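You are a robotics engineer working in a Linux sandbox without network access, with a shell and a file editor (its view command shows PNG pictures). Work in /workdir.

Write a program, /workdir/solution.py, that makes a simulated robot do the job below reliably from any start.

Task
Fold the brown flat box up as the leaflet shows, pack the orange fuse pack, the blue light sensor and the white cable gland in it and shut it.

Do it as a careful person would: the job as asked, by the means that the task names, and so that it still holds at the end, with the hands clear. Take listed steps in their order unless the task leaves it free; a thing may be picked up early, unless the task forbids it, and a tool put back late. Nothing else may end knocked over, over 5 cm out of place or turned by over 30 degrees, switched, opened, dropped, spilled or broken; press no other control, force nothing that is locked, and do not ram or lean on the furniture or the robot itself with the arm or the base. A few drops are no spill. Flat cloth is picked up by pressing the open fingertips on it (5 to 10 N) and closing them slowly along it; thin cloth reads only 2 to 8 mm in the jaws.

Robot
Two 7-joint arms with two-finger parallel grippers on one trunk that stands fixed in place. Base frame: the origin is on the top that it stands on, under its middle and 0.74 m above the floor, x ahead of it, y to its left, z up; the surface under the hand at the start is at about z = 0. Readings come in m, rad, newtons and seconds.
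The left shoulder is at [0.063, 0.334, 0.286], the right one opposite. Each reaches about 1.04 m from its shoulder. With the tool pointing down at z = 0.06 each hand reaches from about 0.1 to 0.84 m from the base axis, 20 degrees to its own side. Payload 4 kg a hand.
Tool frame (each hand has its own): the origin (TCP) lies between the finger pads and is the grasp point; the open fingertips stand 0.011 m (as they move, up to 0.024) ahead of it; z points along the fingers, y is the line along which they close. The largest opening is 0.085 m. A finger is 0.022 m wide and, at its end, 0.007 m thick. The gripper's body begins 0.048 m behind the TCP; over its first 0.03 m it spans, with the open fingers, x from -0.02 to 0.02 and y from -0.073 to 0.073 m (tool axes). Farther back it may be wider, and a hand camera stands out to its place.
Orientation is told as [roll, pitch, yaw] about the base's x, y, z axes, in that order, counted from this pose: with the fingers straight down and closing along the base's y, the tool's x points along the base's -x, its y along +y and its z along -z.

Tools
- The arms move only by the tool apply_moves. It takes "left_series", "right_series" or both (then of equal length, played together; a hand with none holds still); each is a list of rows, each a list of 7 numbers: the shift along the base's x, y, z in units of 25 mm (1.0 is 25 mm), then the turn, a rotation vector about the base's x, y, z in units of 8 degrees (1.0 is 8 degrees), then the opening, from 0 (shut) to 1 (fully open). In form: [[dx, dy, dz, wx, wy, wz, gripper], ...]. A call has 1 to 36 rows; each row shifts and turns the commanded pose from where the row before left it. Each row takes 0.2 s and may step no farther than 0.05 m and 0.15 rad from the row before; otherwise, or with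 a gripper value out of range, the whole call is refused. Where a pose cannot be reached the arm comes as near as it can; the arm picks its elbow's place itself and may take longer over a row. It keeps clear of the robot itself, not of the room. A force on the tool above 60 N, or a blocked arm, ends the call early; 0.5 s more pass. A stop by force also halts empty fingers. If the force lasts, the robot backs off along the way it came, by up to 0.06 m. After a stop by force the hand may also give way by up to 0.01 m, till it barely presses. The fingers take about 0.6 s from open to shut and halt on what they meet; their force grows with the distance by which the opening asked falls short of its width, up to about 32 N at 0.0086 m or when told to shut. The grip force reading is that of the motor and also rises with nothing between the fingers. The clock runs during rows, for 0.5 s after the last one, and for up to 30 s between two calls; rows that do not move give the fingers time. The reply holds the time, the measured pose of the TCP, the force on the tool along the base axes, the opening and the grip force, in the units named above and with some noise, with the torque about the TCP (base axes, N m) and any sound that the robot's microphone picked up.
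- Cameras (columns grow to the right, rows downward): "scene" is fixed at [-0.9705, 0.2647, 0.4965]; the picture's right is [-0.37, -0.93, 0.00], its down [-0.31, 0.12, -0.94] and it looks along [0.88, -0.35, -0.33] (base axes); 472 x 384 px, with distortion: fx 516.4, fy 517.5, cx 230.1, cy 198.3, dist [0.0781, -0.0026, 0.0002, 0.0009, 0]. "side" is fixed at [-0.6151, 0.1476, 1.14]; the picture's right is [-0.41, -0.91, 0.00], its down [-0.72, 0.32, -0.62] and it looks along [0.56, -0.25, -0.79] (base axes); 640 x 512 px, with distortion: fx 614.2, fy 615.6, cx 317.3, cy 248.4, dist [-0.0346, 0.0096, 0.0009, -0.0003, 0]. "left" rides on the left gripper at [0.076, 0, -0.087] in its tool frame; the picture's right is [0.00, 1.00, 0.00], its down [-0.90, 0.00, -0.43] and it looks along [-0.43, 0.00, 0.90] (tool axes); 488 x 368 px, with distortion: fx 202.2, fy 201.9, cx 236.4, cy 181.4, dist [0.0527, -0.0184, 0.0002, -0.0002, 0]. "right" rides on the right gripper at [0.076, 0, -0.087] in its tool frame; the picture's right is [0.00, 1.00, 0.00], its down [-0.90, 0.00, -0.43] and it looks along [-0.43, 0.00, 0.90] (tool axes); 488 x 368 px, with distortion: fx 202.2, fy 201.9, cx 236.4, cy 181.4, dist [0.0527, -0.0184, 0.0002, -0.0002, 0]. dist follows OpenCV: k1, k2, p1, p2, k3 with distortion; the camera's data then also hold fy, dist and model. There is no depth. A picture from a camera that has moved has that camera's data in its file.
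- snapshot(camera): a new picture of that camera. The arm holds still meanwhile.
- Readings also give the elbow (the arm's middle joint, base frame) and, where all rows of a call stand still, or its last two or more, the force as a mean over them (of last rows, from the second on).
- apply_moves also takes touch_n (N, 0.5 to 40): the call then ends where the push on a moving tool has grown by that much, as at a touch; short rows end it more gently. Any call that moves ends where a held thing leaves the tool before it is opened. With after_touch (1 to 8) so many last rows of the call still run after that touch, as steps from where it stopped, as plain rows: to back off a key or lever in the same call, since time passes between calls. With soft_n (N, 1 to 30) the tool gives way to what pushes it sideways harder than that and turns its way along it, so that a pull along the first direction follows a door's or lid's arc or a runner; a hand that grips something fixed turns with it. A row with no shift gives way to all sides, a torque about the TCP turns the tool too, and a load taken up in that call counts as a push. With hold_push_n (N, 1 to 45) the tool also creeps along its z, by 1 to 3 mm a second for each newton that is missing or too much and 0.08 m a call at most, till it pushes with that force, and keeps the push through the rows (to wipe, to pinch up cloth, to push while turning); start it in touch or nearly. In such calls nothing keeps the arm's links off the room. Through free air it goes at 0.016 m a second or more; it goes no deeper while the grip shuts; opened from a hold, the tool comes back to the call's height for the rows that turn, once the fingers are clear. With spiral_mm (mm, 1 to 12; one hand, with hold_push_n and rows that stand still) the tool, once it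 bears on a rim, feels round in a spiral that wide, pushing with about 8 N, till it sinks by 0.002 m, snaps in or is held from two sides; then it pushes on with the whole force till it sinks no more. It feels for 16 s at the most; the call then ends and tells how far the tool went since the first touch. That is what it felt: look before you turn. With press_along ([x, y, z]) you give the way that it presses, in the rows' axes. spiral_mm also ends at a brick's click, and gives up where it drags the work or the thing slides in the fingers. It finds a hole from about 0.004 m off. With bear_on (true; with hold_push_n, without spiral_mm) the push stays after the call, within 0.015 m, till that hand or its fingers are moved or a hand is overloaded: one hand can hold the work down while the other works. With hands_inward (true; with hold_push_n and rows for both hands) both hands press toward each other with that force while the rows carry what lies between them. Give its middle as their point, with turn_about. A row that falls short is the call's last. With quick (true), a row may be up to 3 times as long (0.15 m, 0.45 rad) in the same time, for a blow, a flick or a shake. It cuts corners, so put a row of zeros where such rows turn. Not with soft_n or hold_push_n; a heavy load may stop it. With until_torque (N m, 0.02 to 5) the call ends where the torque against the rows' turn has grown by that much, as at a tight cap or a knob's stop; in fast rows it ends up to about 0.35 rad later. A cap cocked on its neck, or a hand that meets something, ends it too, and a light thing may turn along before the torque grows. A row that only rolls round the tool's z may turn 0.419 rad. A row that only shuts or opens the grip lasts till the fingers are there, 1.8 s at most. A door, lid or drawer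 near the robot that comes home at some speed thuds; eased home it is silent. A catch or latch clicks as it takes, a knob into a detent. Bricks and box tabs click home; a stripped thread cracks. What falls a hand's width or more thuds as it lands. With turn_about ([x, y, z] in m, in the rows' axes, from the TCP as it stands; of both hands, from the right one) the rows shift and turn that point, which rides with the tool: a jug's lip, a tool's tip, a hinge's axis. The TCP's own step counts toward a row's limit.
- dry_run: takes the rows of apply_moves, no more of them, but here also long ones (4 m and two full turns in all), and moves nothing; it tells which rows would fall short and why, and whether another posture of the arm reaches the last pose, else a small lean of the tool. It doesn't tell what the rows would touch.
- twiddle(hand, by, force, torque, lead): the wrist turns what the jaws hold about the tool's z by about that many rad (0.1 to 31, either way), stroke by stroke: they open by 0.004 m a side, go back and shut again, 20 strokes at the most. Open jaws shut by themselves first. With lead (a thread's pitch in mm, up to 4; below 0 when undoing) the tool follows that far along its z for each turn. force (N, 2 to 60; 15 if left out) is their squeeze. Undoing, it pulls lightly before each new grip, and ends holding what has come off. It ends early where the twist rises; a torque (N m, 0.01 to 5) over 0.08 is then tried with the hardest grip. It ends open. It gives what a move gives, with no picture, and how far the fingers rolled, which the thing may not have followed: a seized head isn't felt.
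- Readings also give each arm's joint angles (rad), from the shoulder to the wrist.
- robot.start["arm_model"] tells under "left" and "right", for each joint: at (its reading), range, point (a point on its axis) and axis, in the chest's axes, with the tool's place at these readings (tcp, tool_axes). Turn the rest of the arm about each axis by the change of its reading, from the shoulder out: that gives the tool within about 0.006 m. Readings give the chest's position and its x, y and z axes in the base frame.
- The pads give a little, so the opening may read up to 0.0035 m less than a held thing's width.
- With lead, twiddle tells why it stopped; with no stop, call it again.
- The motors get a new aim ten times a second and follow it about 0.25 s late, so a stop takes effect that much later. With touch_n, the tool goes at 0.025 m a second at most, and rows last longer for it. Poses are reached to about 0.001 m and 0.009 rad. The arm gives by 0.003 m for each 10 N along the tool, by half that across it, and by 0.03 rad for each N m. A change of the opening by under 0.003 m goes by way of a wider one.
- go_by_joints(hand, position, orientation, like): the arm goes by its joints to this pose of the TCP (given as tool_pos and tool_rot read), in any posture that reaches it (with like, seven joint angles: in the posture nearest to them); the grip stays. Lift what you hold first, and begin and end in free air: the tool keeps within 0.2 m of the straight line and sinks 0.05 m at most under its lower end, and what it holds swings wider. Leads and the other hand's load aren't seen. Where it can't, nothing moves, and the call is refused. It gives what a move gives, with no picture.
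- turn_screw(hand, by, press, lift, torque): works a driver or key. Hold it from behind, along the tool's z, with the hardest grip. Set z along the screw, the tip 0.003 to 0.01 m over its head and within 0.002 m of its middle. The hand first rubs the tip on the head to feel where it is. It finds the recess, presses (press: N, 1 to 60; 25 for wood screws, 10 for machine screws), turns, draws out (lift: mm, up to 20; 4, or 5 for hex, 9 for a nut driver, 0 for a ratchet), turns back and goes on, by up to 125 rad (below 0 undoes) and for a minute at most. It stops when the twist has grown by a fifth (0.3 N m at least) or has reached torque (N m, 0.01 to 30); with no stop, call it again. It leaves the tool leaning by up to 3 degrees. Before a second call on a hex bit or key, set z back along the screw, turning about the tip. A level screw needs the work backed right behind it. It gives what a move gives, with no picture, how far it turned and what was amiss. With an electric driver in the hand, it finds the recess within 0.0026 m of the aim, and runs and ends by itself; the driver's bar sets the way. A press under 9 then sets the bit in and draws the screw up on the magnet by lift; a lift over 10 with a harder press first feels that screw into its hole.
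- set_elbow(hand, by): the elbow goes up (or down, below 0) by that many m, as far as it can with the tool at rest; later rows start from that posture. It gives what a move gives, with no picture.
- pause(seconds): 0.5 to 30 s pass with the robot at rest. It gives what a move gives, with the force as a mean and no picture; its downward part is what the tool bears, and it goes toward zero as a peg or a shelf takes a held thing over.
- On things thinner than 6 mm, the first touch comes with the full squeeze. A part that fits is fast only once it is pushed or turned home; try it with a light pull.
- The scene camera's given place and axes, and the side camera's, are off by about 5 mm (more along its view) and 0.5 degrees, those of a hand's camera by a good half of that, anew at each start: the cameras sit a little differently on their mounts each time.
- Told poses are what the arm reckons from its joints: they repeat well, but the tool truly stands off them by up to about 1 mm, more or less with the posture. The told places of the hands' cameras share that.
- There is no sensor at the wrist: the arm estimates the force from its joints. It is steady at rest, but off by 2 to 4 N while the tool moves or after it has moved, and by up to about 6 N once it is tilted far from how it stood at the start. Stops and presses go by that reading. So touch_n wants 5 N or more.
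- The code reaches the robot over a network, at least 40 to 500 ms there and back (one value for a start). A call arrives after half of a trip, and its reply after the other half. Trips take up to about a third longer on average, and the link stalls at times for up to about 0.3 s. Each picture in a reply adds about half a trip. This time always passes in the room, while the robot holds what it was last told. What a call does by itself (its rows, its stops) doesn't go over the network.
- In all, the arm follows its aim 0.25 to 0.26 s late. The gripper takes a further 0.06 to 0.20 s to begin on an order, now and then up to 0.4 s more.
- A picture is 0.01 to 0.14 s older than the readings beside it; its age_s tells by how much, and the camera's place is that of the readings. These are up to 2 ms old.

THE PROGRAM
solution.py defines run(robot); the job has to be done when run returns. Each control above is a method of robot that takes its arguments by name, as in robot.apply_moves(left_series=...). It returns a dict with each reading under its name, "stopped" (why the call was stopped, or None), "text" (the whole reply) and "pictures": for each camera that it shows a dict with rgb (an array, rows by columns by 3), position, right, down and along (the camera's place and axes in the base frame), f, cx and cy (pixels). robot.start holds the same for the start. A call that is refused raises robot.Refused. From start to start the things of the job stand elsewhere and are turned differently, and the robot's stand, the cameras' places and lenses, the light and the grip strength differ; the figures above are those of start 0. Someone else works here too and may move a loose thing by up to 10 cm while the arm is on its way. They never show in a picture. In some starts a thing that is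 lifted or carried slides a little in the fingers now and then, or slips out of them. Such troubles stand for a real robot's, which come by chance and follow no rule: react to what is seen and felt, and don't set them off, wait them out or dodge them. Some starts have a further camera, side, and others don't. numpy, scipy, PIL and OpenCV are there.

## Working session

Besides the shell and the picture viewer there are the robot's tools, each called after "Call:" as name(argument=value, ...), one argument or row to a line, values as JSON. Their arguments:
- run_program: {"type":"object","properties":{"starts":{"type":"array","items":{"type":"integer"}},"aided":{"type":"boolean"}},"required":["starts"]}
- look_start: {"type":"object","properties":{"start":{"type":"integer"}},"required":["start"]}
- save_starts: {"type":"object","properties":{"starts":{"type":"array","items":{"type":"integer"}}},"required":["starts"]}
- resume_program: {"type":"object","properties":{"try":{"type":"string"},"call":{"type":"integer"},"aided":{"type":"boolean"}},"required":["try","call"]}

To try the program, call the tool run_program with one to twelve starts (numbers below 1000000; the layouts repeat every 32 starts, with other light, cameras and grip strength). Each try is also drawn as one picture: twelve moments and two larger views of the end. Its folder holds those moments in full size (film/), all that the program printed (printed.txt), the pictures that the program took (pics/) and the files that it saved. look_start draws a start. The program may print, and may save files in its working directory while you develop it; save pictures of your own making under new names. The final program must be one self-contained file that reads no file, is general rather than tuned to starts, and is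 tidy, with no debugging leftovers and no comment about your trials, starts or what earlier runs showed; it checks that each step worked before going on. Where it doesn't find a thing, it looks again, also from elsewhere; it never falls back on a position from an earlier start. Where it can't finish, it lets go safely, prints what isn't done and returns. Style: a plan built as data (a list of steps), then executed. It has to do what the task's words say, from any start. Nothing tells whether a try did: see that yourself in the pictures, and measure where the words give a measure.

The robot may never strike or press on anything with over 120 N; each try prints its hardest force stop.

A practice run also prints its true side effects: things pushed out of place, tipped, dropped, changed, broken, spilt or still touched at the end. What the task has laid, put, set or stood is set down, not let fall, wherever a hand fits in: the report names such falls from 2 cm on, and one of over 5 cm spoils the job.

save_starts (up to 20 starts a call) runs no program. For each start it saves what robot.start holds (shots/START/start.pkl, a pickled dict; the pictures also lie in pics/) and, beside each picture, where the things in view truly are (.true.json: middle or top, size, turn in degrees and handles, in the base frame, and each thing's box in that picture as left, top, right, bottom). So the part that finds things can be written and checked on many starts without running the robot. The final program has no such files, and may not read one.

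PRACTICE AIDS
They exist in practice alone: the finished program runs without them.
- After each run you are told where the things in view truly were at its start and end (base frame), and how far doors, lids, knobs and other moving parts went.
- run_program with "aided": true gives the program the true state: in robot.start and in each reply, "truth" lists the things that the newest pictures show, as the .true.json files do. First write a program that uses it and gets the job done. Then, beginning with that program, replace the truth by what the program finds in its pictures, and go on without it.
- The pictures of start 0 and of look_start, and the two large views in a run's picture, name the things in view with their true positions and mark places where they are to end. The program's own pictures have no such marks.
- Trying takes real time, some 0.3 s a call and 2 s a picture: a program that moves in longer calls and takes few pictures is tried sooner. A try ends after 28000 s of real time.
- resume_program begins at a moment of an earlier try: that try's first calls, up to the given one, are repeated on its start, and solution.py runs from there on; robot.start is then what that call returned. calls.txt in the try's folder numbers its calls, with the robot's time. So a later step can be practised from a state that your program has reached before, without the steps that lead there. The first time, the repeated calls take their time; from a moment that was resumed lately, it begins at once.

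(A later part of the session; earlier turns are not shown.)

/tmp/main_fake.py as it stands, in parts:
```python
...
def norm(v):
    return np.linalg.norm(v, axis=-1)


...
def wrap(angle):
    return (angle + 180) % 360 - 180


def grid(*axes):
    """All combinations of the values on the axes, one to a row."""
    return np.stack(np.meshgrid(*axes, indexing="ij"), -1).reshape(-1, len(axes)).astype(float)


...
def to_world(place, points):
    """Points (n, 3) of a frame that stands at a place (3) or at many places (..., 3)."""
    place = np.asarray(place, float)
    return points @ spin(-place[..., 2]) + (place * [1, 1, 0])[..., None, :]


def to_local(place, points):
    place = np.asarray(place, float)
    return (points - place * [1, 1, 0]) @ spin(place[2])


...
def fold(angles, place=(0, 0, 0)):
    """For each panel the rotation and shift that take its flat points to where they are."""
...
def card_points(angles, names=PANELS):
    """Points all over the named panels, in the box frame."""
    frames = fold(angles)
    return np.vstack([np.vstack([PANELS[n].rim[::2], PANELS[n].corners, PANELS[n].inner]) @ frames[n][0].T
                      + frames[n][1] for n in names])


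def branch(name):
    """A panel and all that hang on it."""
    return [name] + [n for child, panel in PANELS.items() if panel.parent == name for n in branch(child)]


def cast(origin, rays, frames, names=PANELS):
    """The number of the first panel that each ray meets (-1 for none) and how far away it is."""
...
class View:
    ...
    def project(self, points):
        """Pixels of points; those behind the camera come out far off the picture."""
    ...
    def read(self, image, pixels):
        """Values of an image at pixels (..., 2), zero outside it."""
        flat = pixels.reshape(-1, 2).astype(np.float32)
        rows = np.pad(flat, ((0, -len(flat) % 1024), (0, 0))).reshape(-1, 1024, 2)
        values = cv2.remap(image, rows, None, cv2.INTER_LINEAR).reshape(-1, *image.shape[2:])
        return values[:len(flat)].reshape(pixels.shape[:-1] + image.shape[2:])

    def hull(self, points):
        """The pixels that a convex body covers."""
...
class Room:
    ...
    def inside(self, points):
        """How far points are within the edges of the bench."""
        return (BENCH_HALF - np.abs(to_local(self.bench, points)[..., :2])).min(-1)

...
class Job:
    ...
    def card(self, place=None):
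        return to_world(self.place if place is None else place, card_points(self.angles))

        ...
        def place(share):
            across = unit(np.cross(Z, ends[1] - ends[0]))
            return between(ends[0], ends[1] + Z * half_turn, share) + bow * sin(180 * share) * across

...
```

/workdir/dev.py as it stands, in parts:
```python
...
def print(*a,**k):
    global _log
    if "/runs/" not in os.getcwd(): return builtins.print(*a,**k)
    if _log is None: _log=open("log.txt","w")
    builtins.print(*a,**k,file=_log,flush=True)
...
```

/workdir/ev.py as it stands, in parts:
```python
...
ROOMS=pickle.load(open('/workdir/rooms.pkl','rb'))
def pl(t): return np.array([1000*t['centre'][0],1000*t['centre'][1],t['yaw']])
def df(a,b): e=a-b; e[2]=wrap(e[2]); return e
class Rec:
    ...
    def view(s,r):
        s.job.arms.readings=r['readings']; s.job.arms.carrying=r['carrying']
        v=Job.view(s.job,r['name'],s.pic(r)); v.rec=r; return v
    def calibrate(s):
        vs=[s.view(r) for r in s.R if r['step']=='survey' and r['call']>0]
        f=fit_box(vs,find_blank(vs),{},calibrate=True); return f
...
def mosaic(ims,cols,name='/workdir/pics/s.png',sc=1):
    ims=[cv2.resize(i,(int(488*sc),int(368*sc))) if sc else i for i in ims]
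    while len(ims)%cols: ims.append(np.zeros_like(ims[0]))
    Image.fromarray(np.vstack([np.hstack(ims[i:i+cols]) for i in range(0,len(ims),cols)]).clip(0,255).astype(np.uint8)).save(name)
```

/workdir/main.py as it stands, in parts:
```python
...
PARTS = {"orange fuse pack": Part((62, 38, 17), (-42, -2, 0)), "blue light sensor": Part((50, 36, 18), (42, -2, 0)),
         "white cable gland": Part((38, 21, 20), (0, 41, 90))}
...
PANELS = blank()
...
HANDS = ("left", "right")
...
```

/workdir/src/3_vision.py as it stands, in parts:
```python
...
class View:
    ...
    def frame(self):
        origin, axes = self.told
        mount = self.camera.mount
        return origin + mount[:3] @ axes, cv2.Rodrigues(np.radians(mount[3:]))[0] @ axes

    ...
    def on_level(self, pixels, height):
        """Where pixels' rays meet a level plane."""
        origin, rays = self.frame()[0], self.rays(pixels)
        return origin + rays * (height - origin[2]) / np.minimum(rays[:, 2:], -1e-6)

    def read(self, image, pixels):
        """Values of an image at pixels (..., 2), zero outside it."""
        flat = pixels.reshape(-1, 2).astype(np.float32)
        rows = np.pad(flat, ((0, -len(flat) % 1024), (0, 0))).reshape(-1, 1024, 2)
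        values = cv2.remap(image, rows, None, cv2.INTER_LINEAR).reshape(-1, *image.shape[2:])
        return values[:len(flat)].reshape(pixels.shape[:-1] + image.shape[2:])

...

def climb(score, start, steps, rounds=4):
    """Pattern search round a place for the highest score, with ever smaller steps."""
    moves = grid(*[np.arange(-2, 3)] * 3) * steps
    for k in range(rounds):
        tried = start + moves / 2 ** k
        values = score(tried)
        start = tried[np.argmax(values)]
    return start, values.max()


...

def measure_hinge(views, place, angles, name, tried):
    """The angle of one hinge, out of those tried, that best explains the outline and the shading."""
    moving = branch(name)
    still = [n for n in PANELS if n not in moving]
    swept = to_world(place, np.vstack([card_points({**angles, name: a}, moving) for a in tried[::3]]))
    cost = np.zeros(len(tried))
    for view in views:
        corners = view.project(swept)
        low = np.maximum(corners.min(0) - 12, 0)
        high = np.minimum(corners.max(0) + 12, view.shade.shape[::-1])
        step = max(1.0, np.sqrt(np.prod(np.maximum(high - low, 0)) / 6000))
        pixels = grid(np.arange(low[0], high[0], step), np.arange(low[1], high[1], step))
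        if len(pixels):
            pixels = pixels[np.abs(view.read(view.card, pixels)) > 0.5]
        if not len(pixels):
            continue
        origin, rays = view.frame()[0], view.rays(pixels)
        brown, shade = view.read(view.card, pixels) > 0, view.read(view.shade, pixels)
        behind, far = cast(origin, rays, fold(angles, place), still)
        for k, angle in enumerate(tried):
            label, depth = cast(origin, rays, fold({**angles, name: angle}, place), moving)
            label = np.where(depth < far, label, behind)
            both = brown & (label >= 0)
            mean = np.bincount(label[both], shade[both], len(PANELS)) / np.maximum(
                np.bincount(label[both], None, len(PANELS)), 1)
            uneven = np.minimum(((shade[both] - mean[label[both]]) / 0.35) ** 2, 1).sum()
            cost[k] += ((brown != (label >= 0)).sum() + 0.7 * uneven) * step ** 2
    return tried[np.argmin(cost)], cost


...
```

```bash
cd /workdir; awk '/^== 6/,/^== end/' runs/049_start1/log.txt | grep -v "go_by\|snaps\|apply  l" | cut -c1-200 | tail -42 | head -26; grep -n "sides\|side" stages.py | head -20
```

```text
   #230 t458 apply  r[   1.5 -156.8  139.3] w85 F[-1.  2. -0.]
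  look err [-0.2  1.6 -0. ]
  bring ease 1.00 box [ 514. -125.   45.] [('l', 12, 0.11, 'z', [-0.39, -0.23, -0.89], 'x', [0.8, 0.4, -0.5]), ('r', 6, 0.07, 'z', [-0.17, 0.56, -0.81], 'x', [-1.0, -0.1, 0.1])]
  look err [-0.6  1.  -0.3]
   #243 t471 apply  (lF[ 1.  3. 24.]) r[   0.7 -132.9   56.6] w85 F[-1.  3. -1.]
   #244 t476 apply  (lF[ 0.  2. 24.]) r[  0.7 -49.6  71.5] w85 F[-2. -3. -3.] fw=87 wt=56 iw=21 lfe=105 rfe=101
   #245 t477 apply  (lF[ 0.  2. 24.]) r[  1.2 -60.7  65.7] w50 F[-2.  0.  2.] fw=94 wt=53 lfe=117 rfe=117
   #246 t478 apply  (lF[-0.  3. 25.]) r[  1.4 -57.5  57. ] w50 F[-0. -6. -1.] rfe=114
   #247 t480 apply  (lF[ 0.  3. 24.]) r[  2.1 -57.   53. ] w49 F[-1. -3.  9.] wt=48 iw=35 ls=80 rs=81 rfe=111
   #248 t481 apply  (lF[ 0.  3. 25.]) r[  2.  -57.7  50.8] w46 F[-2. -4. 28.] wt=41 iw=50 ls=82
   #249 t482 apply  (lF[ 0.  3. 25.]) r[  2.2 -58.6  49.2] w44 F[-3.  2. 45.] wt=33 iw=62 lfe=114 rfe=109
>> roll the inner wall in and lock its tabs: the inner wall jams
   #251 t488 apply  r[  3.3 -72.5  53.1] w60 F[-2.  0.  1.] fw=78 wt=63 iw=38 ls=84 lfe=101 rfe=93 X=266 Y=-445
   #252 t491 apply  r[  2. -78. 125.] w60 F[-1.  1. -1.] fw=53 wt=66 iw=34 ls=77 lfe=90 rs=79 rfe=85 X=261 Y=-440
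  bring ease 1.00 box [ 514. -125.   45.] [('l', 12, 0.11, 'z', [-0.39, -0.23, -0.89], 'x', [0.8, 0.4, -0.5]), ('r', 6, 0.08, 'z', [-0.17, 0.56, -0.81], 'x', [-1.0, -0.1, 0.1])]
   #255 t496 apply  r[   1.2 -153.6  141.8] w85 F[-3.  1.  0.]
  look err [0.5 1.1 0.2]
   #267 t510 apply  (lF[ 0.  1. 28.]) r[   0.7 -134.    56.8] w85 F[-1. -1. -0.]
   #268 t515 apply  (lF[ 0.  1. 28.]) r[  0.7 -51.8  71.5] w85 F[-2. -2. -2.] fw=86 wt=53 iw=30 lfe=107 rfe=101
   #269 t516 apply  (lF[-0.  1. 28.]) r[  0.7 -61.1  65.3] w50 F[-0. -1.  0.] fw=94 wt=49 ls=79 lfe=116 rfe=117
   #270 t517 apply  (lF[-0.  1. 29.]) r[  1.1 -58.6  56.2] w50 F[-1. -4. -2.] lfe=114 rfe=111
   #271 t519 apply  (lF[-0.  1. 28.]) r[  1.  -57.7  50.9] w48 F[-2. -3.  5.] wt=40 iw=47 rs=81
   #272 t520 apply  (lF[-0.  1. 28.]) r[  0.9 -58.2  50.2] w46 F[-4. -2. 28.] wt=34 iw=58 ls=81 rfe=109
   #273 t521 apply  (lF[-1.  1. 28.]) r[  1.  -59.2  48.4] w44 F[-6.  2. 45.] wt=27 iw=70 lfe=112 rfe=108
>> roll the inner wall in and lock its tabs: the inner wall jams
   #275 t528 apply  r[  1.9 -74.8  50.5] w60 F[-0.  0. -0.] fw=74 wt=63 iw=44 lfe=88 rfe=88 X=250 Y=-430
3:def sides(d):
28:    S('rel',(0,35),(25,35),(25,90),v=0.02); d.snap('side',0); d.boxframe()
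55:    d.snap('side',0); d.snap('right',0); print(d.n,ang(d))
101:    S('rel',(-150,72),(-200,72),v=0.01); d.snap('side',0)
106:    wait(d,5,*KF); d.snap('side',0)
112:    d.path(h,[T(-170,36,35,35)]); d.snap(h,0); d.snap('side',0)
116:    S('over',T(-84,45,35,35)); d.snap('side',0); d.snap('left',0)
119:    S('112',AB(d,A(112),(-84,29),cam)); d.snap('side',0); d.snap('left',0)
123:    S('pinch',T(-80,17.5,0,3)); wait(d,2,*KF); d.snap('side',0); d.snap('left',0)
124:    S('rel',T(-92,17.5,0,28),T(-92,80,0,28),v=0.02); d.snap('side',0); d.snap('right',0)
135:    wait(d,5,*KF); d.snap('side',0)
142:    d.path(h,[O((-150,80))]); d.snap(h,0); d.snap('side',0)
144:    d.snap('side',0); d.snap('left',0)
147:        if ph==112: d.snap('side',0); d.snap('left',0)
148:    S('pinch',T(-80,15,0,3)); wait(d,2,*KF); d.snap('side',0); d.snap('left',0)
149:    S('rel',T(-92,15,0,28),T(-92,80,0,28),v=0.02); d.snap('side',0); d.snap('right',0)
159:        if np.linalg.norm(d.force(h)-F0)>32: d.snap('side',0); return
160:    S('pinch',T(-80,17,0,3)); wait(d,2,*KF); d.snap('side',0); d.snap('left',0)
161:    S('rel',T(-92,17,0,28),T(-92,80,0,28),v=0.02); d.snap('side',0); d.snap('right',0)
168:    wait(d,5,*KF); d.snap('side',0)
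```

```bash
cd /workdir; python3 - <<'EOF'
from ev import *
# colour statistics of the parts' pixels and of card, over the recorded hand views
for run in ['049_start14','049_start4','049_start23','049_start1']:
    c=Rec(run); c.calibrate(); S={n:[] for n in PARTS}; card=[]
    for r in c.R:
        if r['name'] not in HANDS or r['carrying']: continue
        v=c.view(r); soft=cv2.GaussianBlur(v.rgb,(0,0),0.7); rg=np.log(soft[...,0]/soft[...,1])
        for n in PARTS:
            if n in r['truth'] and n in r['fresh']:
                t=r['truth'][n]; L,W,H=PARTS[n].size
                P=to_world(pl(t),grid((-.3*L,-.2*L,.2*L,.3*L),(-.38*W,.38*W) if n[0]!='w' else (0,),(1000*t['foot_top_z'][1],))); px=v.project(P)
                if v.read(v.clear,px).min()>0.99: S[n].append([np.median(v.read(v.warmth,px)),np.median(v.read(rg,px)),np.median(np.exp(v.read(v.shade,px)))])
        if 'box' in r['truth']:
            m=(v.warmth>0.5)&~v.robot&~v.leaflet&(soft[...,0]>40)
            for n in PARTS:
                if n in r['truth']: m&=~v.hull(to_world(pl(r['truth'][n]),grid((-45,45),(-35,35),(0,25))))
            if m.sum()>500: card.append([np.percentile(v.warmth[m],99.5),np.percentile(rg[m],99.5)])
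    np.set_printoptions(precision=2)
    print(run,{k:round(float(x.cast),2) for k,x in c.job.cameras.items()})
    for n in S: print('  ',n,len(S[n]),np.percentile(S[n],[5,25,50,95],axis=0).T.round(2).tolist())
    print('   card 99.5%',np.percentile(card,[50,90,100],axis=0).T.round(2).tolist())
EOF
```

```text
049_start14 {'scene': 0.0, 'right': 0.07, 'left': 0.03, 'side': 0.04}
   orange fuse pack 25 [[0.61, 1.08, 1.18, 1.35], [0.25, 0.4, 0.46, 0.5], [99.88, 115.86, 127.5, 166.0]]
   blue light sensor 28 [[-1.06, -0.89, -0.78, 0.3], [-0.52, -0.4, -0.31, 0.13], [90.81, 96.6, 108.59, 134.98]]
   white cable gland 32 [[-0.02, -0.0, 0.02, 0.33], [-0.01, 0.0, 0.02, 0.14], [121.96, 144.29, 178.72, 229.2]]
   card 99.5% [[0.75, 0.93, 1.09], [0.32, 0.44, 0.82]]
049_start4 {'scene': -0.03, 'right': -0.03, 'left': 0.06, 'side': -0.02}
   orange fuse pack 29 [[0.51, 1.09, 1.18, 1.51], [0.24, 0.42, 0.46, 0.52], [79.61, 109.0, 116.55, 135.55]]
   blue light sensor 26 [[-0.91, -0.76, -0.66, 0.55], [-0.4, -0.31, -0.27, 0.25], [83.72, 102.3, 114.52, 133.47]]
   white cable gland 43 [[-0.01, 0.01, 0.04, 0.47], [-0.0, 0.0, 0.02, 0.21], [82.97, 104.62, 140.55, 199.65]]
   card 99.5% [[0.74, 0.88, 1.28], [0.32, 0.36, 0.88]]
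049_start23 {'scene': 0.01, 'right': -0.03, 'left': 0.06, 'side': -0.03}
   orange fuse pack 24 [[0.56, 1.04, 1.15, 1.36], [0.23, 0.4, 0.41, 0.44], [110.96, 125.89, 130.93, 154.13]]
   blue light sensor 23 [[-1.14, -0.82, -0.68, 0.37], [-0.59, -0.37, -0.3, 0.13], [92.29, 106.29, 111.91, 134.26]]
   white cable gland 17 [[-0.08, -0.06, 0.02, 0.38], [-0.03, -0.02, -0.02, 0.17], [119.1, 138.11, 182.54, 212.72]]
   card 99.5% [[0.69, 0.83, 0.93], [0.27, 0.38, 0.68]]
049_start1 {'scene': -0.04, 'right': -0.04, 'left': -0.05, 'side': -0.04}
   orange fuse pack 14 [[0.83, 0.87, 0.97, 1.3], [0.34, 0.36, 0.38, 0.44], [80.13, 86.85, 95.15, 118.19]]
   blue light sensor 9 [[-0.9, -0.88, -0.81, -0.61], [-0.45, -0.44, -0.38, -0.27], [94.35, 109.56, 112.1, 124.94]]
   white cable gland 16 [[0.02, 0.03, 0.04, 0.05], [-0.03, -0.02, -0.02, -0.01], [108.31, 121.27, 130.93, 211.53]]
   card 99.5% [[0.71, 0.77, 0.83], [0.26, 0.6, 0.66]]
```

```bash
cd /workdir; python3 - <<'EOF'
from ev import *
c=Rec('049_start1'); c.calibrate(); ims=[]
n='orange fuse pack'
for r in c.R:
    if r['name'] in HANDS and n in r['fresh'] and len(ims)<12:
        v=c.view(r); t=r['truth'][n]; px=v.project(pl(t)[None]*[1,1,0]+Z*17)
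        if v.read(v.clear,px).min()>0.99 and r['call']%2:
            ims+= [v.rgb-4, cv2.applyColorMap(np.uint8(np.clip(v.warmth/1.4,0,1)*255),cv2.COLORMAP_TURBO)[...,::-1].astype(np.float32)]
mosaic(ims,4,sc=0.8)
EOF
```

```text
(no output)
```

View /workdir/pics/s.png

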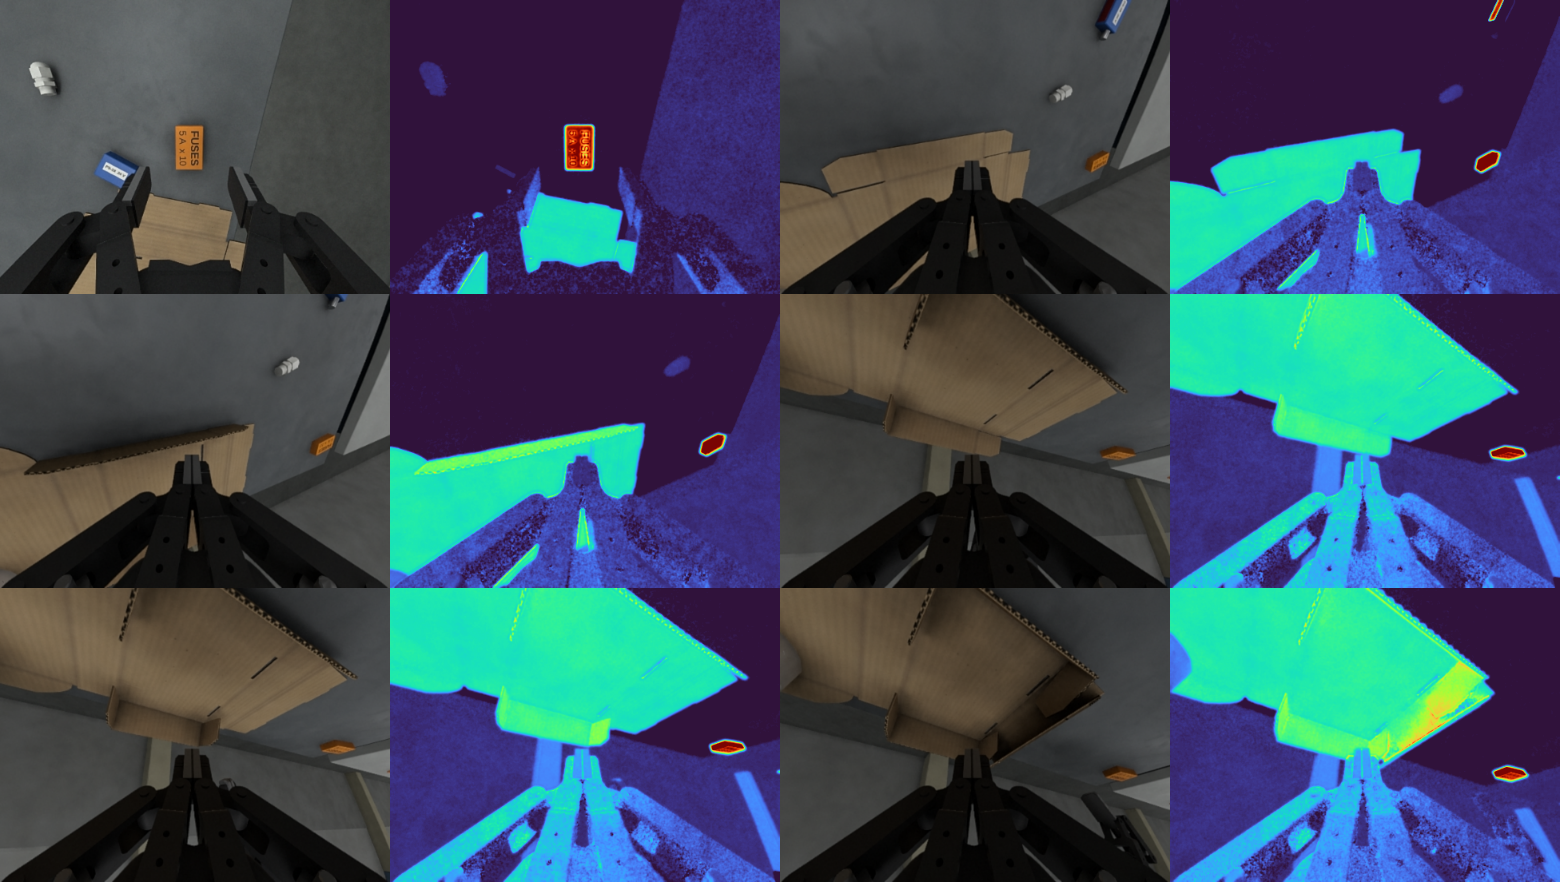

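```bash
cd /workdir; python3 - <<'EOF'
s=open('src/3_vision.py').read()
i=s.index('def measure_hinge(')
s=s[:i]+'''def measure_hinges(views, place, angles, names):
    """The angles of some hinges that best explain the outline and the shading, and their lead over others."""
    moving = [n for n in PANELS if any(n in branch(name) for name in names)]
    coarse = grid(*[np.linspace(0, 126, 8 if len(names) > 1 else 22)] * len(names))
    swept = to_world(place, np.vstack([card_points({**angles, **dict(zip(names, tried))}, moving)[::5]
                                       for tried in grid(*[(0, 45, 90, 126)] * len(names))]))
    sights = []
    for view in views:
        corners = view.project(swept)
        low = np.maximum(corners.min(0) - 12, 0)
        high = np.minimum(corners.max(0) + 12, view.shade.shape[::-1])
        step = max(1.0, np.sqrt(np.prod(np.maximum(high - low, 0)) / 6000))
        pixels = grid(np.arange(low[0], high[0], step), np.arange(low[1], high[1], step))
        pixels = pixels[np.abs(view.read(view.card, pixels)) > 0.5]
        if len(pixels):
            origin, rays = view.frame()[0], view.rays(pixels)
            behind = cast(origin, rays, fold(angles, place), [n for n in PANELS if n not in moving])
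            sights.append((origin, rays, *behind, view.read(view.card, pixels) > 0, view.read(view.shade, pixels), step))

    def cost(tried):
        frames, total = fold({**angles, **dict(zip(names, tried))}, place), 0
        for origin, rays, behind, far, brown, shade, step in sights:
            label, depth = cast(origin, rays, frames, moving)
            label = np.where(depth < far, label, behind)
            both = brown & (label >= 0)
            mean = np.bincount(label[both], shade[both]) / np.maximum(np.bincount(label[both]), 1)
            uneven = np.minimum(((shade[both] - mean[label[both]]) / 0.35) ** 2, 1).sum()
            total += ((brown != (label >= 0)).sum() + 0.7 * uneven) * step ** 2
        return total

    def costs(tried):
        return np.array([cost(row) for row in tried])

    rough = costs(coarse)
    best, least = max((climb(lambda tried: -costs(tried), start, 9, 3, 1) for start in coarse[np.argsort(rough)[:3]]),
                      key=lambda found: found[1])
    others = np.abs(np.cumsum(coarse - best, 1)[:, -2:]).max(1) > 25
    return dict(zip(names, best)), rough[others].min() + least


class Find(NamedTuple):
    place: np.ndarray
    doubt: float


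def part_pixels(view, name):
    """The pixels that may belong to a part, and those among them that clearly have its colour."""
    lit = view.shade > np.log(24)
    blue = lit & (view.warmth < -0.42)
    if "blue" in name:
        return blue, view.warmth < -0.6
    if "orange" in name:
        return (view.warmth > 0.86) & (view.rgb[..., 0] > 48), view.warmth > 1.08
    level = cv2.GaussianBlur(view.rgb[..., 2], (0, 0), 0.7)
    rise = level / np.maximum(cv2.medianBlur(level.clip(0, 255).astype(np.uint8), 61), 30)
    label = cv2.morphologyEx(blue.astype(np.uint8), cv2.MORPH_CLOSE, np.ones((17, 17))) > 0
    return (rise > 1.25) & (np.abs(view.warmth - 0.03) < 0.2) & ~label, rise > 1.45


def find_part(view, name):
    """The places at which a view shows something of a part's colour and size, whole and uncovered."""
    length, width, height = PARTS[name].size
    maybe, clearly = part_pixels(view, name)
    maybe = cv2.morphologyEx((maybe & ~view.leaflet).astype(np.uint8), cv2.MORPH_CLOSE, np.ones((3, 3)))
    finds = []
    for contour in cv2.findContours(maybe, cv2.RETR_EXTERNAL, cv2.CHAIN_APPROX_NONE)[0]:
        hull = cv2.convexHull(contour)
        pixels = hull[:, 0].astype(float)
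        if cv2.contourArea(hull) < 20 or view.rays(pixels)[:, 2].max() > -0.35:
            continue
        blob = cv2.fillConvexPoly(np.zeros_like(maybe), hull, 1) > 0
        if clearly[blob].mean() < 0.3 or view.robot[blob].mean() > 0.4:
            continue
        centre, sides, yaw = cv2.minAreaRect(view.on_level(pixels, height / 2)[:, :2].astype(np.float32))
        yaw += 90 * (sides[1] > sides[0])
        sight = to_local((*centre, yaw), view.frame()[0]) - Z * height / 2
        pixel = norm(sight) ** 2 / sight[2] / view.focal[0]
        smear = height * np.abs(sight[:2]) / sight[2]
        excess = np.array([max(sides), min(sides)]) + pixel - (length, width)
        slack = 0.2 * np.array([length, width]) + 3 + pixel
        whole = (pixels > 1).all() and (pixels < np.array(maybe.shape[::-1]) - 2).all()
        if whole and (excess > -slack - [0, max(0, 0.8 * width - height)]).all() and (excess < smear.max() + slack).all():
            doubt = pixel + 0.15 * norm(smear) + 0.3 * norm(excess - smear) + 20 * view.robot[blob].mean()
            finds.append(Find(np.array([*centre, yaw]), doubt))
    return finds
'''
s=s.replace('''def climb(score, start, steps, rounds=4):
    """Pattern search round a place for the highest score, with ever smaller steps."""
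    moves = grid(*[np.arange(-2, 3)] * 3) * steps''','''def climb(score, start, steps, rounds=4, reach=2):
    """Pattern search round a start for the highest score, with ever smaller steps."""
    moves = grid(*[np.arange(-reach, reach + 1)] * len(start)) * steps''')
s=s.replace('''        flat = pixels.reshape(-1, 2).astype(np.float32)
        rows = np.pad(flat, ((0, -len(flat) % 1024), (0, 0))).reshape(-1, 1024, 2)''','''        flat = pixels.reshape(-1, 2).astype(np.float32)
        rows = np.pad(flat, ((0, 1024 - len(flat) % 1024), (0, 0))).reshape(-1, 1024, 2)''')
open('src/3_vision.py','w').write(s)
EOF
./build; cat > ep.py <<'EOF'
from ev import *
import time
for run in sys.argv[1:]:
    c=Rec(run); c.calibrate(); stat={n:[0,0,[]] for n in PARTS}; t0=time.time()
    for r in c.R:
        if r['carrying']: continue
        v=c.view(r)
        for n in PARTS:
            fs=[f for f in find_part(v,n) if c.job.room.inside(f.place)>0]
            t=pl(r['truth'][n]) if n in r['truth'] else ROOMS[c.layout]['parts'][n]
            good=False
            for f in fs:
                e=df(f.place,t); e[2]=wrap(2*e[2])/2
                if norm(e[:2])>25: print('  FALSE',run,r['call'],r['name'],n,e,'doubt',round(f.doubt,1),'px',v.project(f.place[None]*[1,1,0]+Z*9)[0], n in r['fresh'])
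                else:
                    good=True; loc=to_local(t,f.place*[1,1,0]); stat[n][2].append([f.doubt,abs(abs(loc[0])-6*(n[0]=='b')),abs(loc[1]),abs(e[2])])
                    if 'shift_part<'==r['why'][:11] and norm(v.project(t[None]*[1,1,0])[0]-[236,190])<45: print('  close',r['call'],n,loc[:2],round(e[2],1),'doubt',round(f.doubt,1))
            px=v.project(to_world(t,grid((-30,30),(-20,20),(10,))))
            if v.read(v.clear,px).min()>0.99:
                stat[n][0]+=1; stat[n][1]+=good
                if not good and n in r['fresh'] and (v.frame()[0][2]/norm(v.frame()[0]-t*[1,1,0]))>0.45: print('  missed',r['call'],r['name'],n,px.mean(0),'dist',round(norm(v.frame()[0]-t*[1,1,0])))
    for n in PARTS: print(run,n,stat[n][:2],np.percentile(stat[n][2],[50,90,100],axis=0).T.round(1).tolist())
    print('time/view',(time.time()-t0)/len(c.R))
EOF
python3 ep.py 049_start14 049_start4 049_start1 049_start23
```

```text
  missed 130 right orange fuse pack [420.3  98.4] dist 225
  FALSE 049_start14 150 left blue light sensor [ 21.5 -13.3 -13.6] doubt 23.8 px [386.5 238.5] True
  missed 150 left blue light sensor [373.3 236.6] dist 430
  FALSE 049_start14 150 left white cable gland [-111.9 -223.9  -34.2] doubt 25.7 px [377.6 239.8] True
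  FALSE 049_start14 157 right white cable gland [-295.3  204.6   24. ] doubt 20.1 px [294.4 216.9] True
  close 196 orange fuse pack [2.9 0.4] -0.2 doubt 2.9
  close 209 white cable gland [-1.5  0.4] -0.3 doubt 2.1
  FALSE 049_start14 229 right white cable gland [-344.4   92.9   12.3] doubt 19.0 px [361.3 258.4] True
  FALSE 049_start14 283 right white cable gland [-39.1 149.9 -71.4] doubt 20.5 px [182.4 231.7] True
  FALSE 049_start14 293 right white cable gland [-37.4 149.6 -71.5] doubt 20.5 px [181.5 232. ] True
  close 297 orange fuse pack [2.3 0.7] -0.2 doubt 3.1
  FALSE 049_start14 308 left white cable gland [-330.3 -213.3   46.5] doubt 14.9 px [286.5 153.4] True
  missed 309 right white cable gland [ 56.5 266.3] dist 404
  FALSE 049_start14 310 side white cable gland [-355.7  101.8  -13. ] doubt 19.0 px [398.6 280.3] True
  missed 313 right blue light sensor [236.5 160.1] dist 233
  FALSE 049_start14 325 right white cable gland [  4.3 115.   85.9] doubt 17.9 px [ 77.5 280.9] True
  FALSE 049_start14 330 right white cable gland [-271.   -48.2   31.3] doubt 14.0 px [457.2 329.3] True
  close 330 white cable gland [-1.4 -0.3] -0.0 doubt 1.8
  FALSE 049_start14 348 right white cable gland [-48.1 144.5 -28.9] doubt 15.6 px [373.5 250.1] True
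  FALSE 049_start14 355 right white cable gland [88.1 11.  25.7] doubt 12.1 px [301.6 218.3] True
  FALSE 049_start14 360 left white cable gland [ 72.7 -41.2  70.2] doubt 15.8 px [144.6 175. ] True
  FALSE 049_start14 361 right orange fuse pack [-14.8  20.2  -0.2] doubt 17.7 px [266.2 203. ] True
  missed 361 right orange fuse pack [266.5 194.9] dist 295
  missed 361 right blue light sensor [206.7 195.1] dist 295
  FALSE 049_start14 361 right white cable gland [54.5  8.1 89.2] doubt 16.7 px [203.4 202.7] True
  missed 379 left orange fuse pack [229.6 139.3] dist 288
  missed 379 left blue light sensor [229.5 198.4] dist 303
  missed 379 left white cable gland [261.4 171.9] dist 278
  missed 380 right orange fuse pack [265.3 167.3] dist 310
  missed 380 right blue light sensor [208.7 167. ] dist 309
049_start14 orange fuse pack [41, 35] [[7.7, 13.6, 14.7], [2.9, 7.0, 18.6], [0.9, 2.4, 6.0], [0.5, 2.3, 2.7]]
049_start14 blue light sensor [42, 37] [[7.5, 12.0, 21.6], [1.9, 5.4, 8.3], [2.4, 5.3, 13.5], [0.4, 2.6, 7.4]]
049_start14 white cable gland [45, 38] [[13.5, 18.1, 20.6], [5.6, 15.4, 21.2], [3.3, 8.4, 10.0], [5.6, 11.7, 20.3]]
time/view 0.031634454069466425
  missed 34 left blue light sensor [31.3 49. ] dist 347
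  FALSE 049_start4 59 right white cable gland [-48.4 301.  -18.9] doubt 14.9 px [114.6 216.7] True
  FALSE 049_start4 72 right white cable gland [-44.9 300.3 -21.9] doubt 14.9 px [112.  215.8] True
  FALSE 049_start4 135 side white cable gland [-212.4  343.    77.8] doubt 17.8 px [322.5 237.2] True
  FALSE 049_start4 179 left white cable gland [-79.6 -41.8  53.2] doubt 15.2 px [339.6 207.8] True
  close 297 blue light sensor [-4.9 -1.6] 0.8 doubt 2.5
  close 308 blue light sensor [-3.7 -1.4] 0.3 doubt 2.6
  FALSE 049_start4 338 right white cable gland [ 11.4 149.3  16.1] doubt 16.4 px [ 54.8 285.7] True
  close 403 orange fuse pack [ 0.2 -1.7] -0.4 doubt 3.2
  FALSE 049_start4 403 right white cable gland [-540.4  -19.7  -63.6] doubt 12.1 px [119.5 234.4] True
  FALSE 049_start4 411 right white cable gland [-545.4  -16.7  -54.6] doubt 11.7 px [120.2 237.3] True
  close 413 orange fuse pack [ 1.5 -2.1] 1.1 doubt 2.7
  close 429 blue light sensor [-4.5 -1.7] 0.9 doubt 2.9
  FALSE 049_start4 429 right white cable gland [-341.6 -432.7   -5.9] doubt 6.4 px [202.2  29.8] True
  FALSE 049_start4 441 right white cable gland [-45.5 211.1  17.9] doubt 15.8 px [ 38.4 280.8] True
  FALSE 049_start4 462 right white cable gland [405.3 105.7  35.6] doubt 19.4 px [ 57.1 279.7] True
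  FALSE 049_start4 462 right white cable gland [53.5 61.5  2.1] doubt 11.3 px [296.3 210.4] True
  FALSE 049_start4 473 left white cable gland [ 63.  -28.8 -88.7] doubt 15.8 px [345.8  63.9] True
  missed 474 right white cable gland [234.1 206.6] dist 325
  missed 491 left orange fuse pack [242.6 152.8] dist 286
  missed 491 left blue light sensor [243.7  84.2] dist 256
  missed 491 left white cable gland [207.6 129.2] dist 255
  FALSE 049_start4 492 right orange fuse pack [-15.4  25.    4.1] doubt 18.9 px [262.9 172.1] True
  missed 492 right orange fuse pack [264.2 163.1] dist 302
  missed 492 right blue light sensor [205.8 163.3] dist 302
  FALSE 049_start4 492 right white cable gland [ 50.    5.6 -89.9] doubt 20.3 px [205.2 171.2] True
  FALSE 049_start4 493 side white cable gland [71.6  4.2 30.4] doubt 12.2 px [394.8 262.4] True
  missed 497 left orange fuse pack [326.2 113.9] dist 464
  missed 497 left blue light sensor [340.2  63.6] dist 446
  missed 497 left white cable gland [313.2  94.2] dist 422
  FALSE 049_start4 498 right orange fuse pack [-14.2  23.7  -0.1] doubt 15.9 px [262.1 202.1] True
  missed 498 right orange fuse pack [263.5 192.8] dist 289
  missed 498 right blue light sensor [202.5 193.2] dist 290
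  FALSE 049_start4 498 right white cable gland [46.5  0.8 89.5] doubt 22.6 px [205.4 200.9] True
  missed 498 right white cable gland [233.4 207.2] dist 325
  missed 514 left orange fuse pack [241.  152.1] dist 285
  missed 514 left blue light sensor [241.4  82.8] dist 255
  missed 514 left white cable gland [204.6 128. ] dist 254
  missed 515 right orange fuse pack [262.3 165.3] dist 304
  missed 515 right blue light sensor [204.4 165.5] dist 305
  missed 516 side orange fuse pack [366.7 281.3] dist 1769
  missed 516 side blue light sensor [391.9 269. ] dist 1808
  missed 516 side white cable gland [369.5 265.2] dist 1813
049_start4 orange fuse pack [50, 37] [[6.0, 12.6, 21.7], [1.8, 5.3, 18.2], [1.7, 4.2, 23.0], [0.5, 1.0, 1.5]]
049_start4 blue light sensor [44, 36] [[7.3, 9.5, 18.6], [1.5, 4.9, 5.8], [1.7, 3.6, 22.1], [0.8, 2.4, 89.2]]
049_start4 white cable gland [57, 50] [[9.8, 20.5, 24.0], [4.6, 9.3, 16.8], [3.2, 9.7, 12.4], [7.3, 69.4, 86.0]]
time/view 0.03160361708881699
  FALSE 049_start1 0 side white cable gland [-226.3  275.4  -63.1] doubt 7.6 px [368.6 214.4] True
  missed 4 left blue light sensor [116.3 220.1] dist 610
  missed 13 side blue light sensor [346.7 332.8] dist 1297
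  close 17 orange fuse pack [1.7 0. ] -0.6 doubt 2.4
  FALSE 049_start1 17 right white cable gland [-182.7   69.6  -76.4] doubt 9.3 px [123.4 261.6] True
  close 29 blue light sensor [-3.9  0.4] 0.8 doubt 2.7
  FALSE 049_start1 29 right white cable gland [-192.3 -159.3  -64.8] doubt 9.3 px [347.4 261.1] True
  FALSE 049_start1 70 right white cable gland [-274.4 -143.5  -28.4] doubt 9.1 px [ 68.8 197.8] True
049_start1 orange fuse pack [18, 7] [[3.8, 7.2, 8.6], [1.2, 1.8, 1.9], [0.4, 0.9, 0.9], [0.4, 0.8, 1.0]]
049_start1 blue light sensor [19, 17] [[3.7, 10.4, 12.5], [1.6, 3.2, 3.5], [1.0, 1.5, 2.1], [2.3, 27.6, 86.0]]
049_start1 white cable gland [27, 27] [[9.3, 21.1, 21.9], [1.5, 13.0, 14.5], [1.3, 5.1, 8.5], [2.2, 14.8, 19.6]]
time/view 0.0306178876909159
  missed 16 right orange fuse pack [431.5  82.6] dist 258
  close 51 orange fuse pack [-1.5 -0.3] 0.0 doubt 2.3
  FALSE 049_start23 202 side white cable gland [-342.9  208.1  -31.9] doubt 17.8 px [365.  267.2] True
  FALSE 049_start23 246 right white cable gland [-476.1  319.5  -57. ] doubt 16.3 px [395.6 275.6] True
  FALSE 049_start23 305 right white cable gland [-169.4  285.5  -89.7] doubt 16.7 px [269.5 186.8] True
  FALSE 049_start23 315 right white cable gland [-172.7  299.4   41.2] doubt 24.4 px [272.3 191.2] True
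  close 336 blue light sensor [-3.2  0.2] 1.0 doubt 2.5
  FALSE 049_start23 336 right white cable gland [-197.  -371.    51.9] doubt 3.7 px [191.5 115.6] True
  close 352 white cable gland [-3.2  1. ] -0.3 doubt 2.6
  missed 384 right white cable gland [238. 205.] dist 329
  missed 401 left orange fuse pack [242.4 177.1] dist 294
  missed 401 left blue light sensor [243.4 113.9] dist 271
  missed 401 left white cable gland [207.  153.2] dist 265
  missed 402 right orange fuse pack [266.  163.4] dist 309
  missed 402 right blue light sensor [208.7 163.2] dist 308
  missed 402 right white cable gland [237.6 176.9] dist 347
  missed 403 side orange fuse pack [330.8 279.7] dist 1712
  missed 403 side white cable gland [335.1 266.3] dist 1764
049_start23 orange fuse pack [41, 35] [[7.6, 21.3, 24.2], [1.6, 5.3, 23.6], [2.6, 5.4, 23.6], [0.7, 89.4, 90.0]]
049_start23 blue light sensor [38, 26] [[6.3, 9.7, 18.3], [0.9, 5.2, 6.4], [0.8, 3.9, 22.5], [5.4, 11.1, 13.5]]
049_start23 white cable gland [33, 24] [[12.7, 14.3, 24.0], [3.9, 9.5, 17.0], [6.4, 6.9, 7.8], [13.4, 15.4, 44.0]]
time/view 0.030391355137248617
```

```bash
cd /workdir; cat > crop.py <<'EOF'
from ev import *
def crops(cases,half=60,cols=6):
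    ims=[];C={}
    for run,call,n,px in cases:
        if run not in C: C[run]=Rec(run); C[run].calibrate()
        c=C[run]; r=[x for x in c.R if x['call']==call][-1]; v=c.view(r); m,cl=part_pixels(v,[k for k in PARTS if k[0]==n][0])
        im=v.rgb-4; im2=im.copy(); im2[v.robot]=im2[v.robot]*0.6+[0,60,0]; im2[m]=im2[m]*0.4+[150,0,150]
        for i in (im,im2):
            i=np.pad(i,((half,half),(half,half),(0,0))); ims.append(cv2.resize(i[int(px[1]):int(px[1])+2*half,int(px[0]):int(px[0])+2*half],(240,240),interpolation=cv2.INTER_NEAREST))
    mosaic(ims,cols,sc=0)
EOF
python3 - <<'EOF'
from crop import *
a,b,c,d='049_start14','049_start4','049_start23','049_start1'
crops([(a,313,'b',(236,160)),(a,130,'o',(420,98)),(a,157,'w',(294,217)),(a,229,'w',(361,258)),(a,283,'w',(182,232)),(a,308,'w',(286,153)),(a,330,'w',(457,329)),(b,429,'w',(202,30)),(c,336,'w',(191,115)),(d,17,'w',(123,261)),(d,70,'w',(69,198)),(b,403,'w',(119,234))])
EOF
```

```text
(no output)
```

View /workdir/pics/s.png

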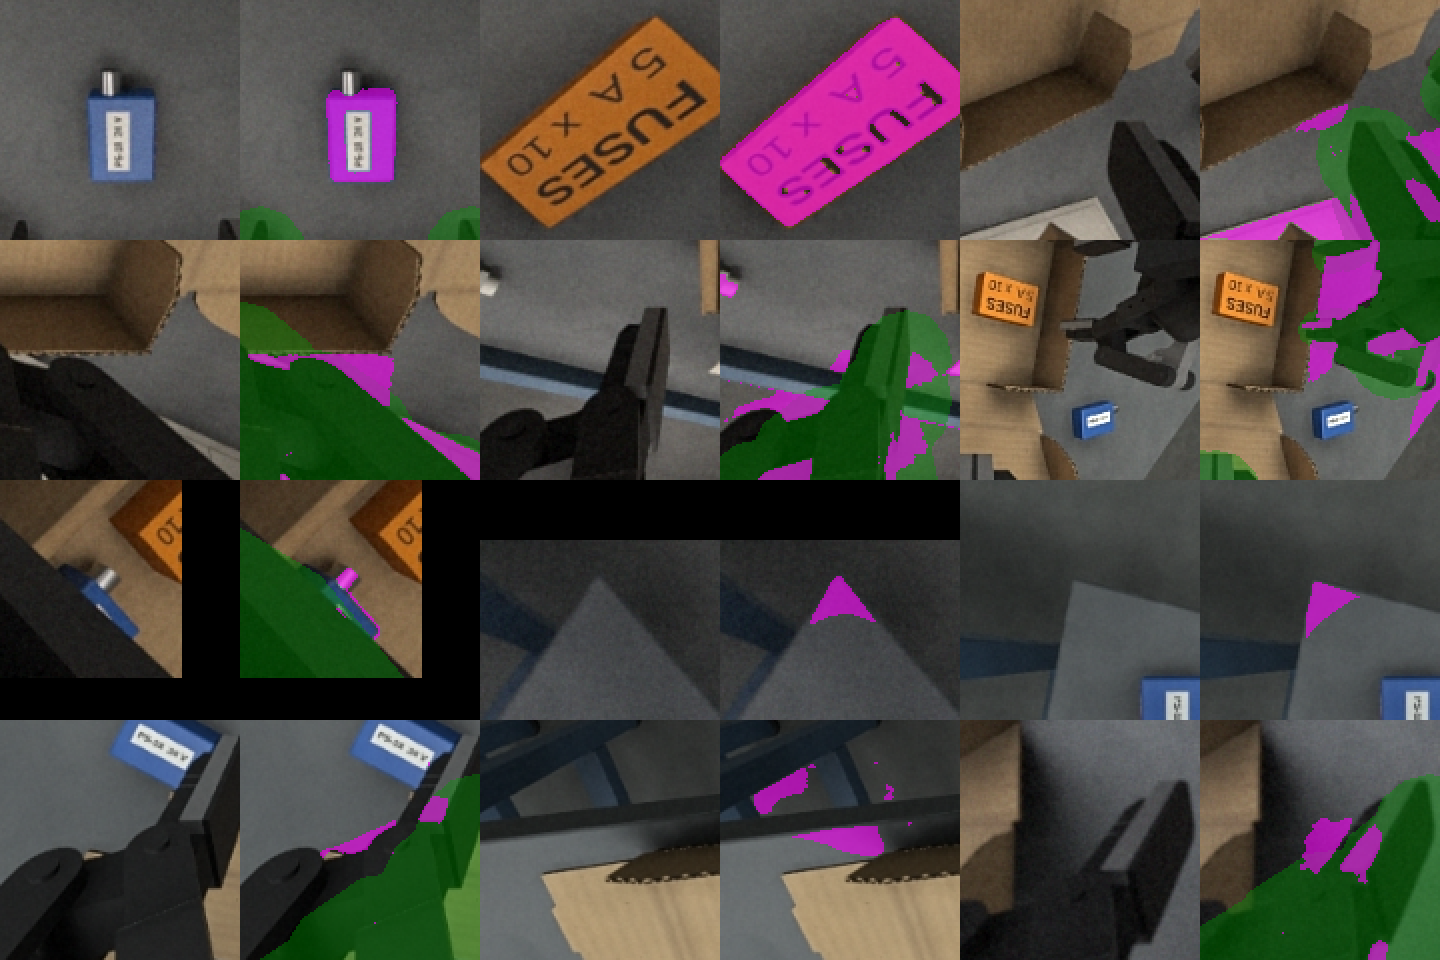

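```bash
cd /workdir; python3 - <<'EOF'
s=open('src/3_vision.py').read()
i=s.index('def part_pixels(')
s=s[:i]+'''def part_pixels(view, name):
    """The pixels that may belong to a part, and a measure by which it stands out from what is round it."""
    if "blue" in name:
        return (view.warmth < -0.3) & (view.shade > np.log(24)), -view.warmth
    if "orange" in name:
        return (view.warmth > 0.86) & (view.rgb[..., 0] > 48), view.warmth
    blue = cv2.GaussianBlur(view.rgb[..., 2], (0, 0), 0.7)
    ground = np.maximum(cv2.medianBlur(blue.clip(0, 255).astype(np.uint8), 61), 0.9 * np.median(blue[~view.robot]))
    return (blue > 1.25 * ground) & (np.abs(view.warmth - 0.03) < 0.2), np.log(blue) - np.minimum(view.warmth + 0.2, 0) * 9


def find_part(view, name):
    """The places at which a view shows something of a part's colour and size."""
    length, width, height = PARTS[name].size
    maybe, strength = part_pixels(view, name)
    maybe = cv2.morphologyEx((maybe & ~view.leaflet).astype(np.uint8), cv2.MORPH_CLOSE, np.ones((3, 3)))
    finds = []
    for contour in cv2.findContours(maybe, cv2.RETR_EXTERNAL, cv2.CHAIN_APPROX_NONE)[0]:
        hull = cv2.convexHull(contour)
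        pixels = hull[:, 0].astype(float)
        if cv2.contourArea(hull) < 20 or view.rays(pixels)[:, 2].max() > -0.35:
            continue
        blob = cv2.fillConvexPoly(np.zeros_like(maybe), hull, 1)
        ring = cv2.dilate(blob, np.ones((11, 11))) > cv2.dilate(blob, np.ones((5, 5)))
        blob = blob > 0
        if np.percentile(strength[blob], 65) < np.percentile(strength[ring], 80) + 0.28 or view.robot[blob].mean() > 0.4:
            continue
        centre, sides, yaw = cv2.minAreaRect(view.on_level(pixels, height / 2)[:, :2].astype(np.float32))
        yaw += 90 * (sides[1] > sides[0])
        sight = to_local((*centre, yaw), view.frame()[0]) - Z * height / 2
        pixel = norm(sight) ** 2 / sight[2] / view.focal[0]
        smear = height * np.abs(sight[:2]) / sight[2]
        excess = np.array([max(sides), min(sides)]) + pixel - (length, width)
        slack = 0.2 * np.array([length, width]) + 3 + pixel
        whole = (pixels > 1).all() and (pixels < np.array(maybe.shape[::-1]) - 2).all()
        if whole and (excess > -slack - [0, max(0, 0.8 * width - height)]).all() and (excess < smear.max() + slack).all():
            doubt = pixel + 0.15 * norm(smear) + 0.3 * norm(excess - smear) + 20 * view.robot[blob].mean()
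            finds.append(Find(np.array([*centre, yaw]), doubt))
    return finds
'''
open('src/3_vision.py','w').write(s)
EOF
./build; sed -i "s/if not good and n in r\['fresh'\]/if not good and r['step']!='shut the lid' and n in r['fresh']/" ep.py; python3 ep.py 049_start14 049_start4 049_start1 049_start23 | grep -v close
```

```text
  missed 130 right orange fuse pack [420.3  98.4] dist 225
  missed 309 right white cable gland [ 56.5 266.3] dist 404
  FALSE 049_start14 361 right orange fuse pack [-14.8  20.2  -0.2] doubt 17.7 px [266.2 203. ] True
  FALSE 049_start14 361 right blue light sensor [-4.4 26.3  3.3] doubt 19.2 px [202.7 203.3] True
  FALSE 049_start14 361 right white cable gland [ 40.9  21.  -74. ] doubt 22.3 px [208.3 208.1] True
  FALSE 049_start14 361 right white cable gland [57.6  0.3 89.4] doubt 19.8 px [203.4 200. ] True
049_start14 orange fuse pack [41, 36] [[7.7, 13.9, 27.5], [3.0, 12.1, 24.1], [0.9, 2.4, 6.0], [0.5, 2.3, 2.7]]
049_start14 blue light sensor [42, 39] [[8.4, 12.9, 19.6], [2.2, 6.2, 10.8], [2.1, 6.4, 12.8], [0.4, 2.4, 7.2]]
049_start14 white cable gland [45, 38] [[13.5, 18.1, 20.6], [5.6, 15.4, 22.9], [3.3, 8.5, 10.0], [5.6, 11.4, 18.5]]
time/view 0.034106175104777016
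  missed 34 left blue light sensor [31.3 49. ] dist 347
  FALSE 049_start4 473 left white cable gland [ 63.1 -28.9 -88.9] doubt 15.8 px [345.8  63.9] True
  FALSE 049_start4 492 right orange fuse pack [-15.4  25.    4.1] doubt 18.9 px [262.9 172.1] True
  FALSE 049_start4 492 right blue light sensor [-14.6  24.8   0. ] doubt 23.0 px [209.2 172.1] True
  FALSE 049_start4 498 right orange fuse pack [-14.2  23.7  -0.1] doubt 15.9 px [262.1 202.1] True
  FALSE 049_start4 498 right white cable gland [ 61.  -10.8 -69.1] doubt 17.1 px [198.7 195.1] True
049_start4 orange fuse pack [50, 37] [[6.0, 12.6, 21.7], [1.8, 5.3, 18.2], [1.7, 4.2, 23.0], [0.5, 1.0, 1.5]]
049_start4 blue light sensor [44, 37] [[7.7, 10.3, 18.6], [1.7, 5.0, 5.8], [1.9, 4.0, 23.7], [0.7, 2.2, 3.5]]
049_start4 white cable gland [57, 49] [[9.8, 21.9, 24.0], [4.6, 9.4, 23.0], [3.2, 9.7, 12.4], [9.6, 70.3, 86.0]]
time/view 0.03459954484600887
049_start1 orange fuse pack [18, 7] [[3.8, 7.2, 8.6], [1.2, 1.8, 1.9], [0.4, 0.9, 0.9], [0.4, 0.8, 1.0]]
049_start1 blue light sensor [19, 19] [[4.6, 10.1, 12.8], [2.4, 3.5, 3.9], [1.1, 1.6, 3.6], [0.3, 14.1, 87.9]]
049_start1 white cable gland [27, 27] [[9.3, 21.1, 21.9], [1.5, 13.0, 14.5], [1.3, 5.1, 8.5], [2.2, 14.8, 19.6]]
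time/view 0.03295500399702686
  missed 16 right orange fuse pack [431.5  82.6] dist 258
049_start23 orange fuse pack [41, 35] [[7.6, 21.3, 24.2], [1.6, 5.3, 23.6], [2.6, 5.4, 23.6], [0.7, 89.4, 90.0]]
049_start23 blue light sensor [38, 26] [[6.5, 10.0, 17.4], [1.0, 5.4, 7.2], [0.8, 3.9, 24.2], [6.0, 11.2, 14.4]]
049_start23 white cable gland [33, 24] [[12.7, 14.3, 24.0], [3.9, 9.5, 17.0], [6.4, 6.9, 9.4], [12.5, 15.4, 21.7]]
time/view 0.03212576122074337
```

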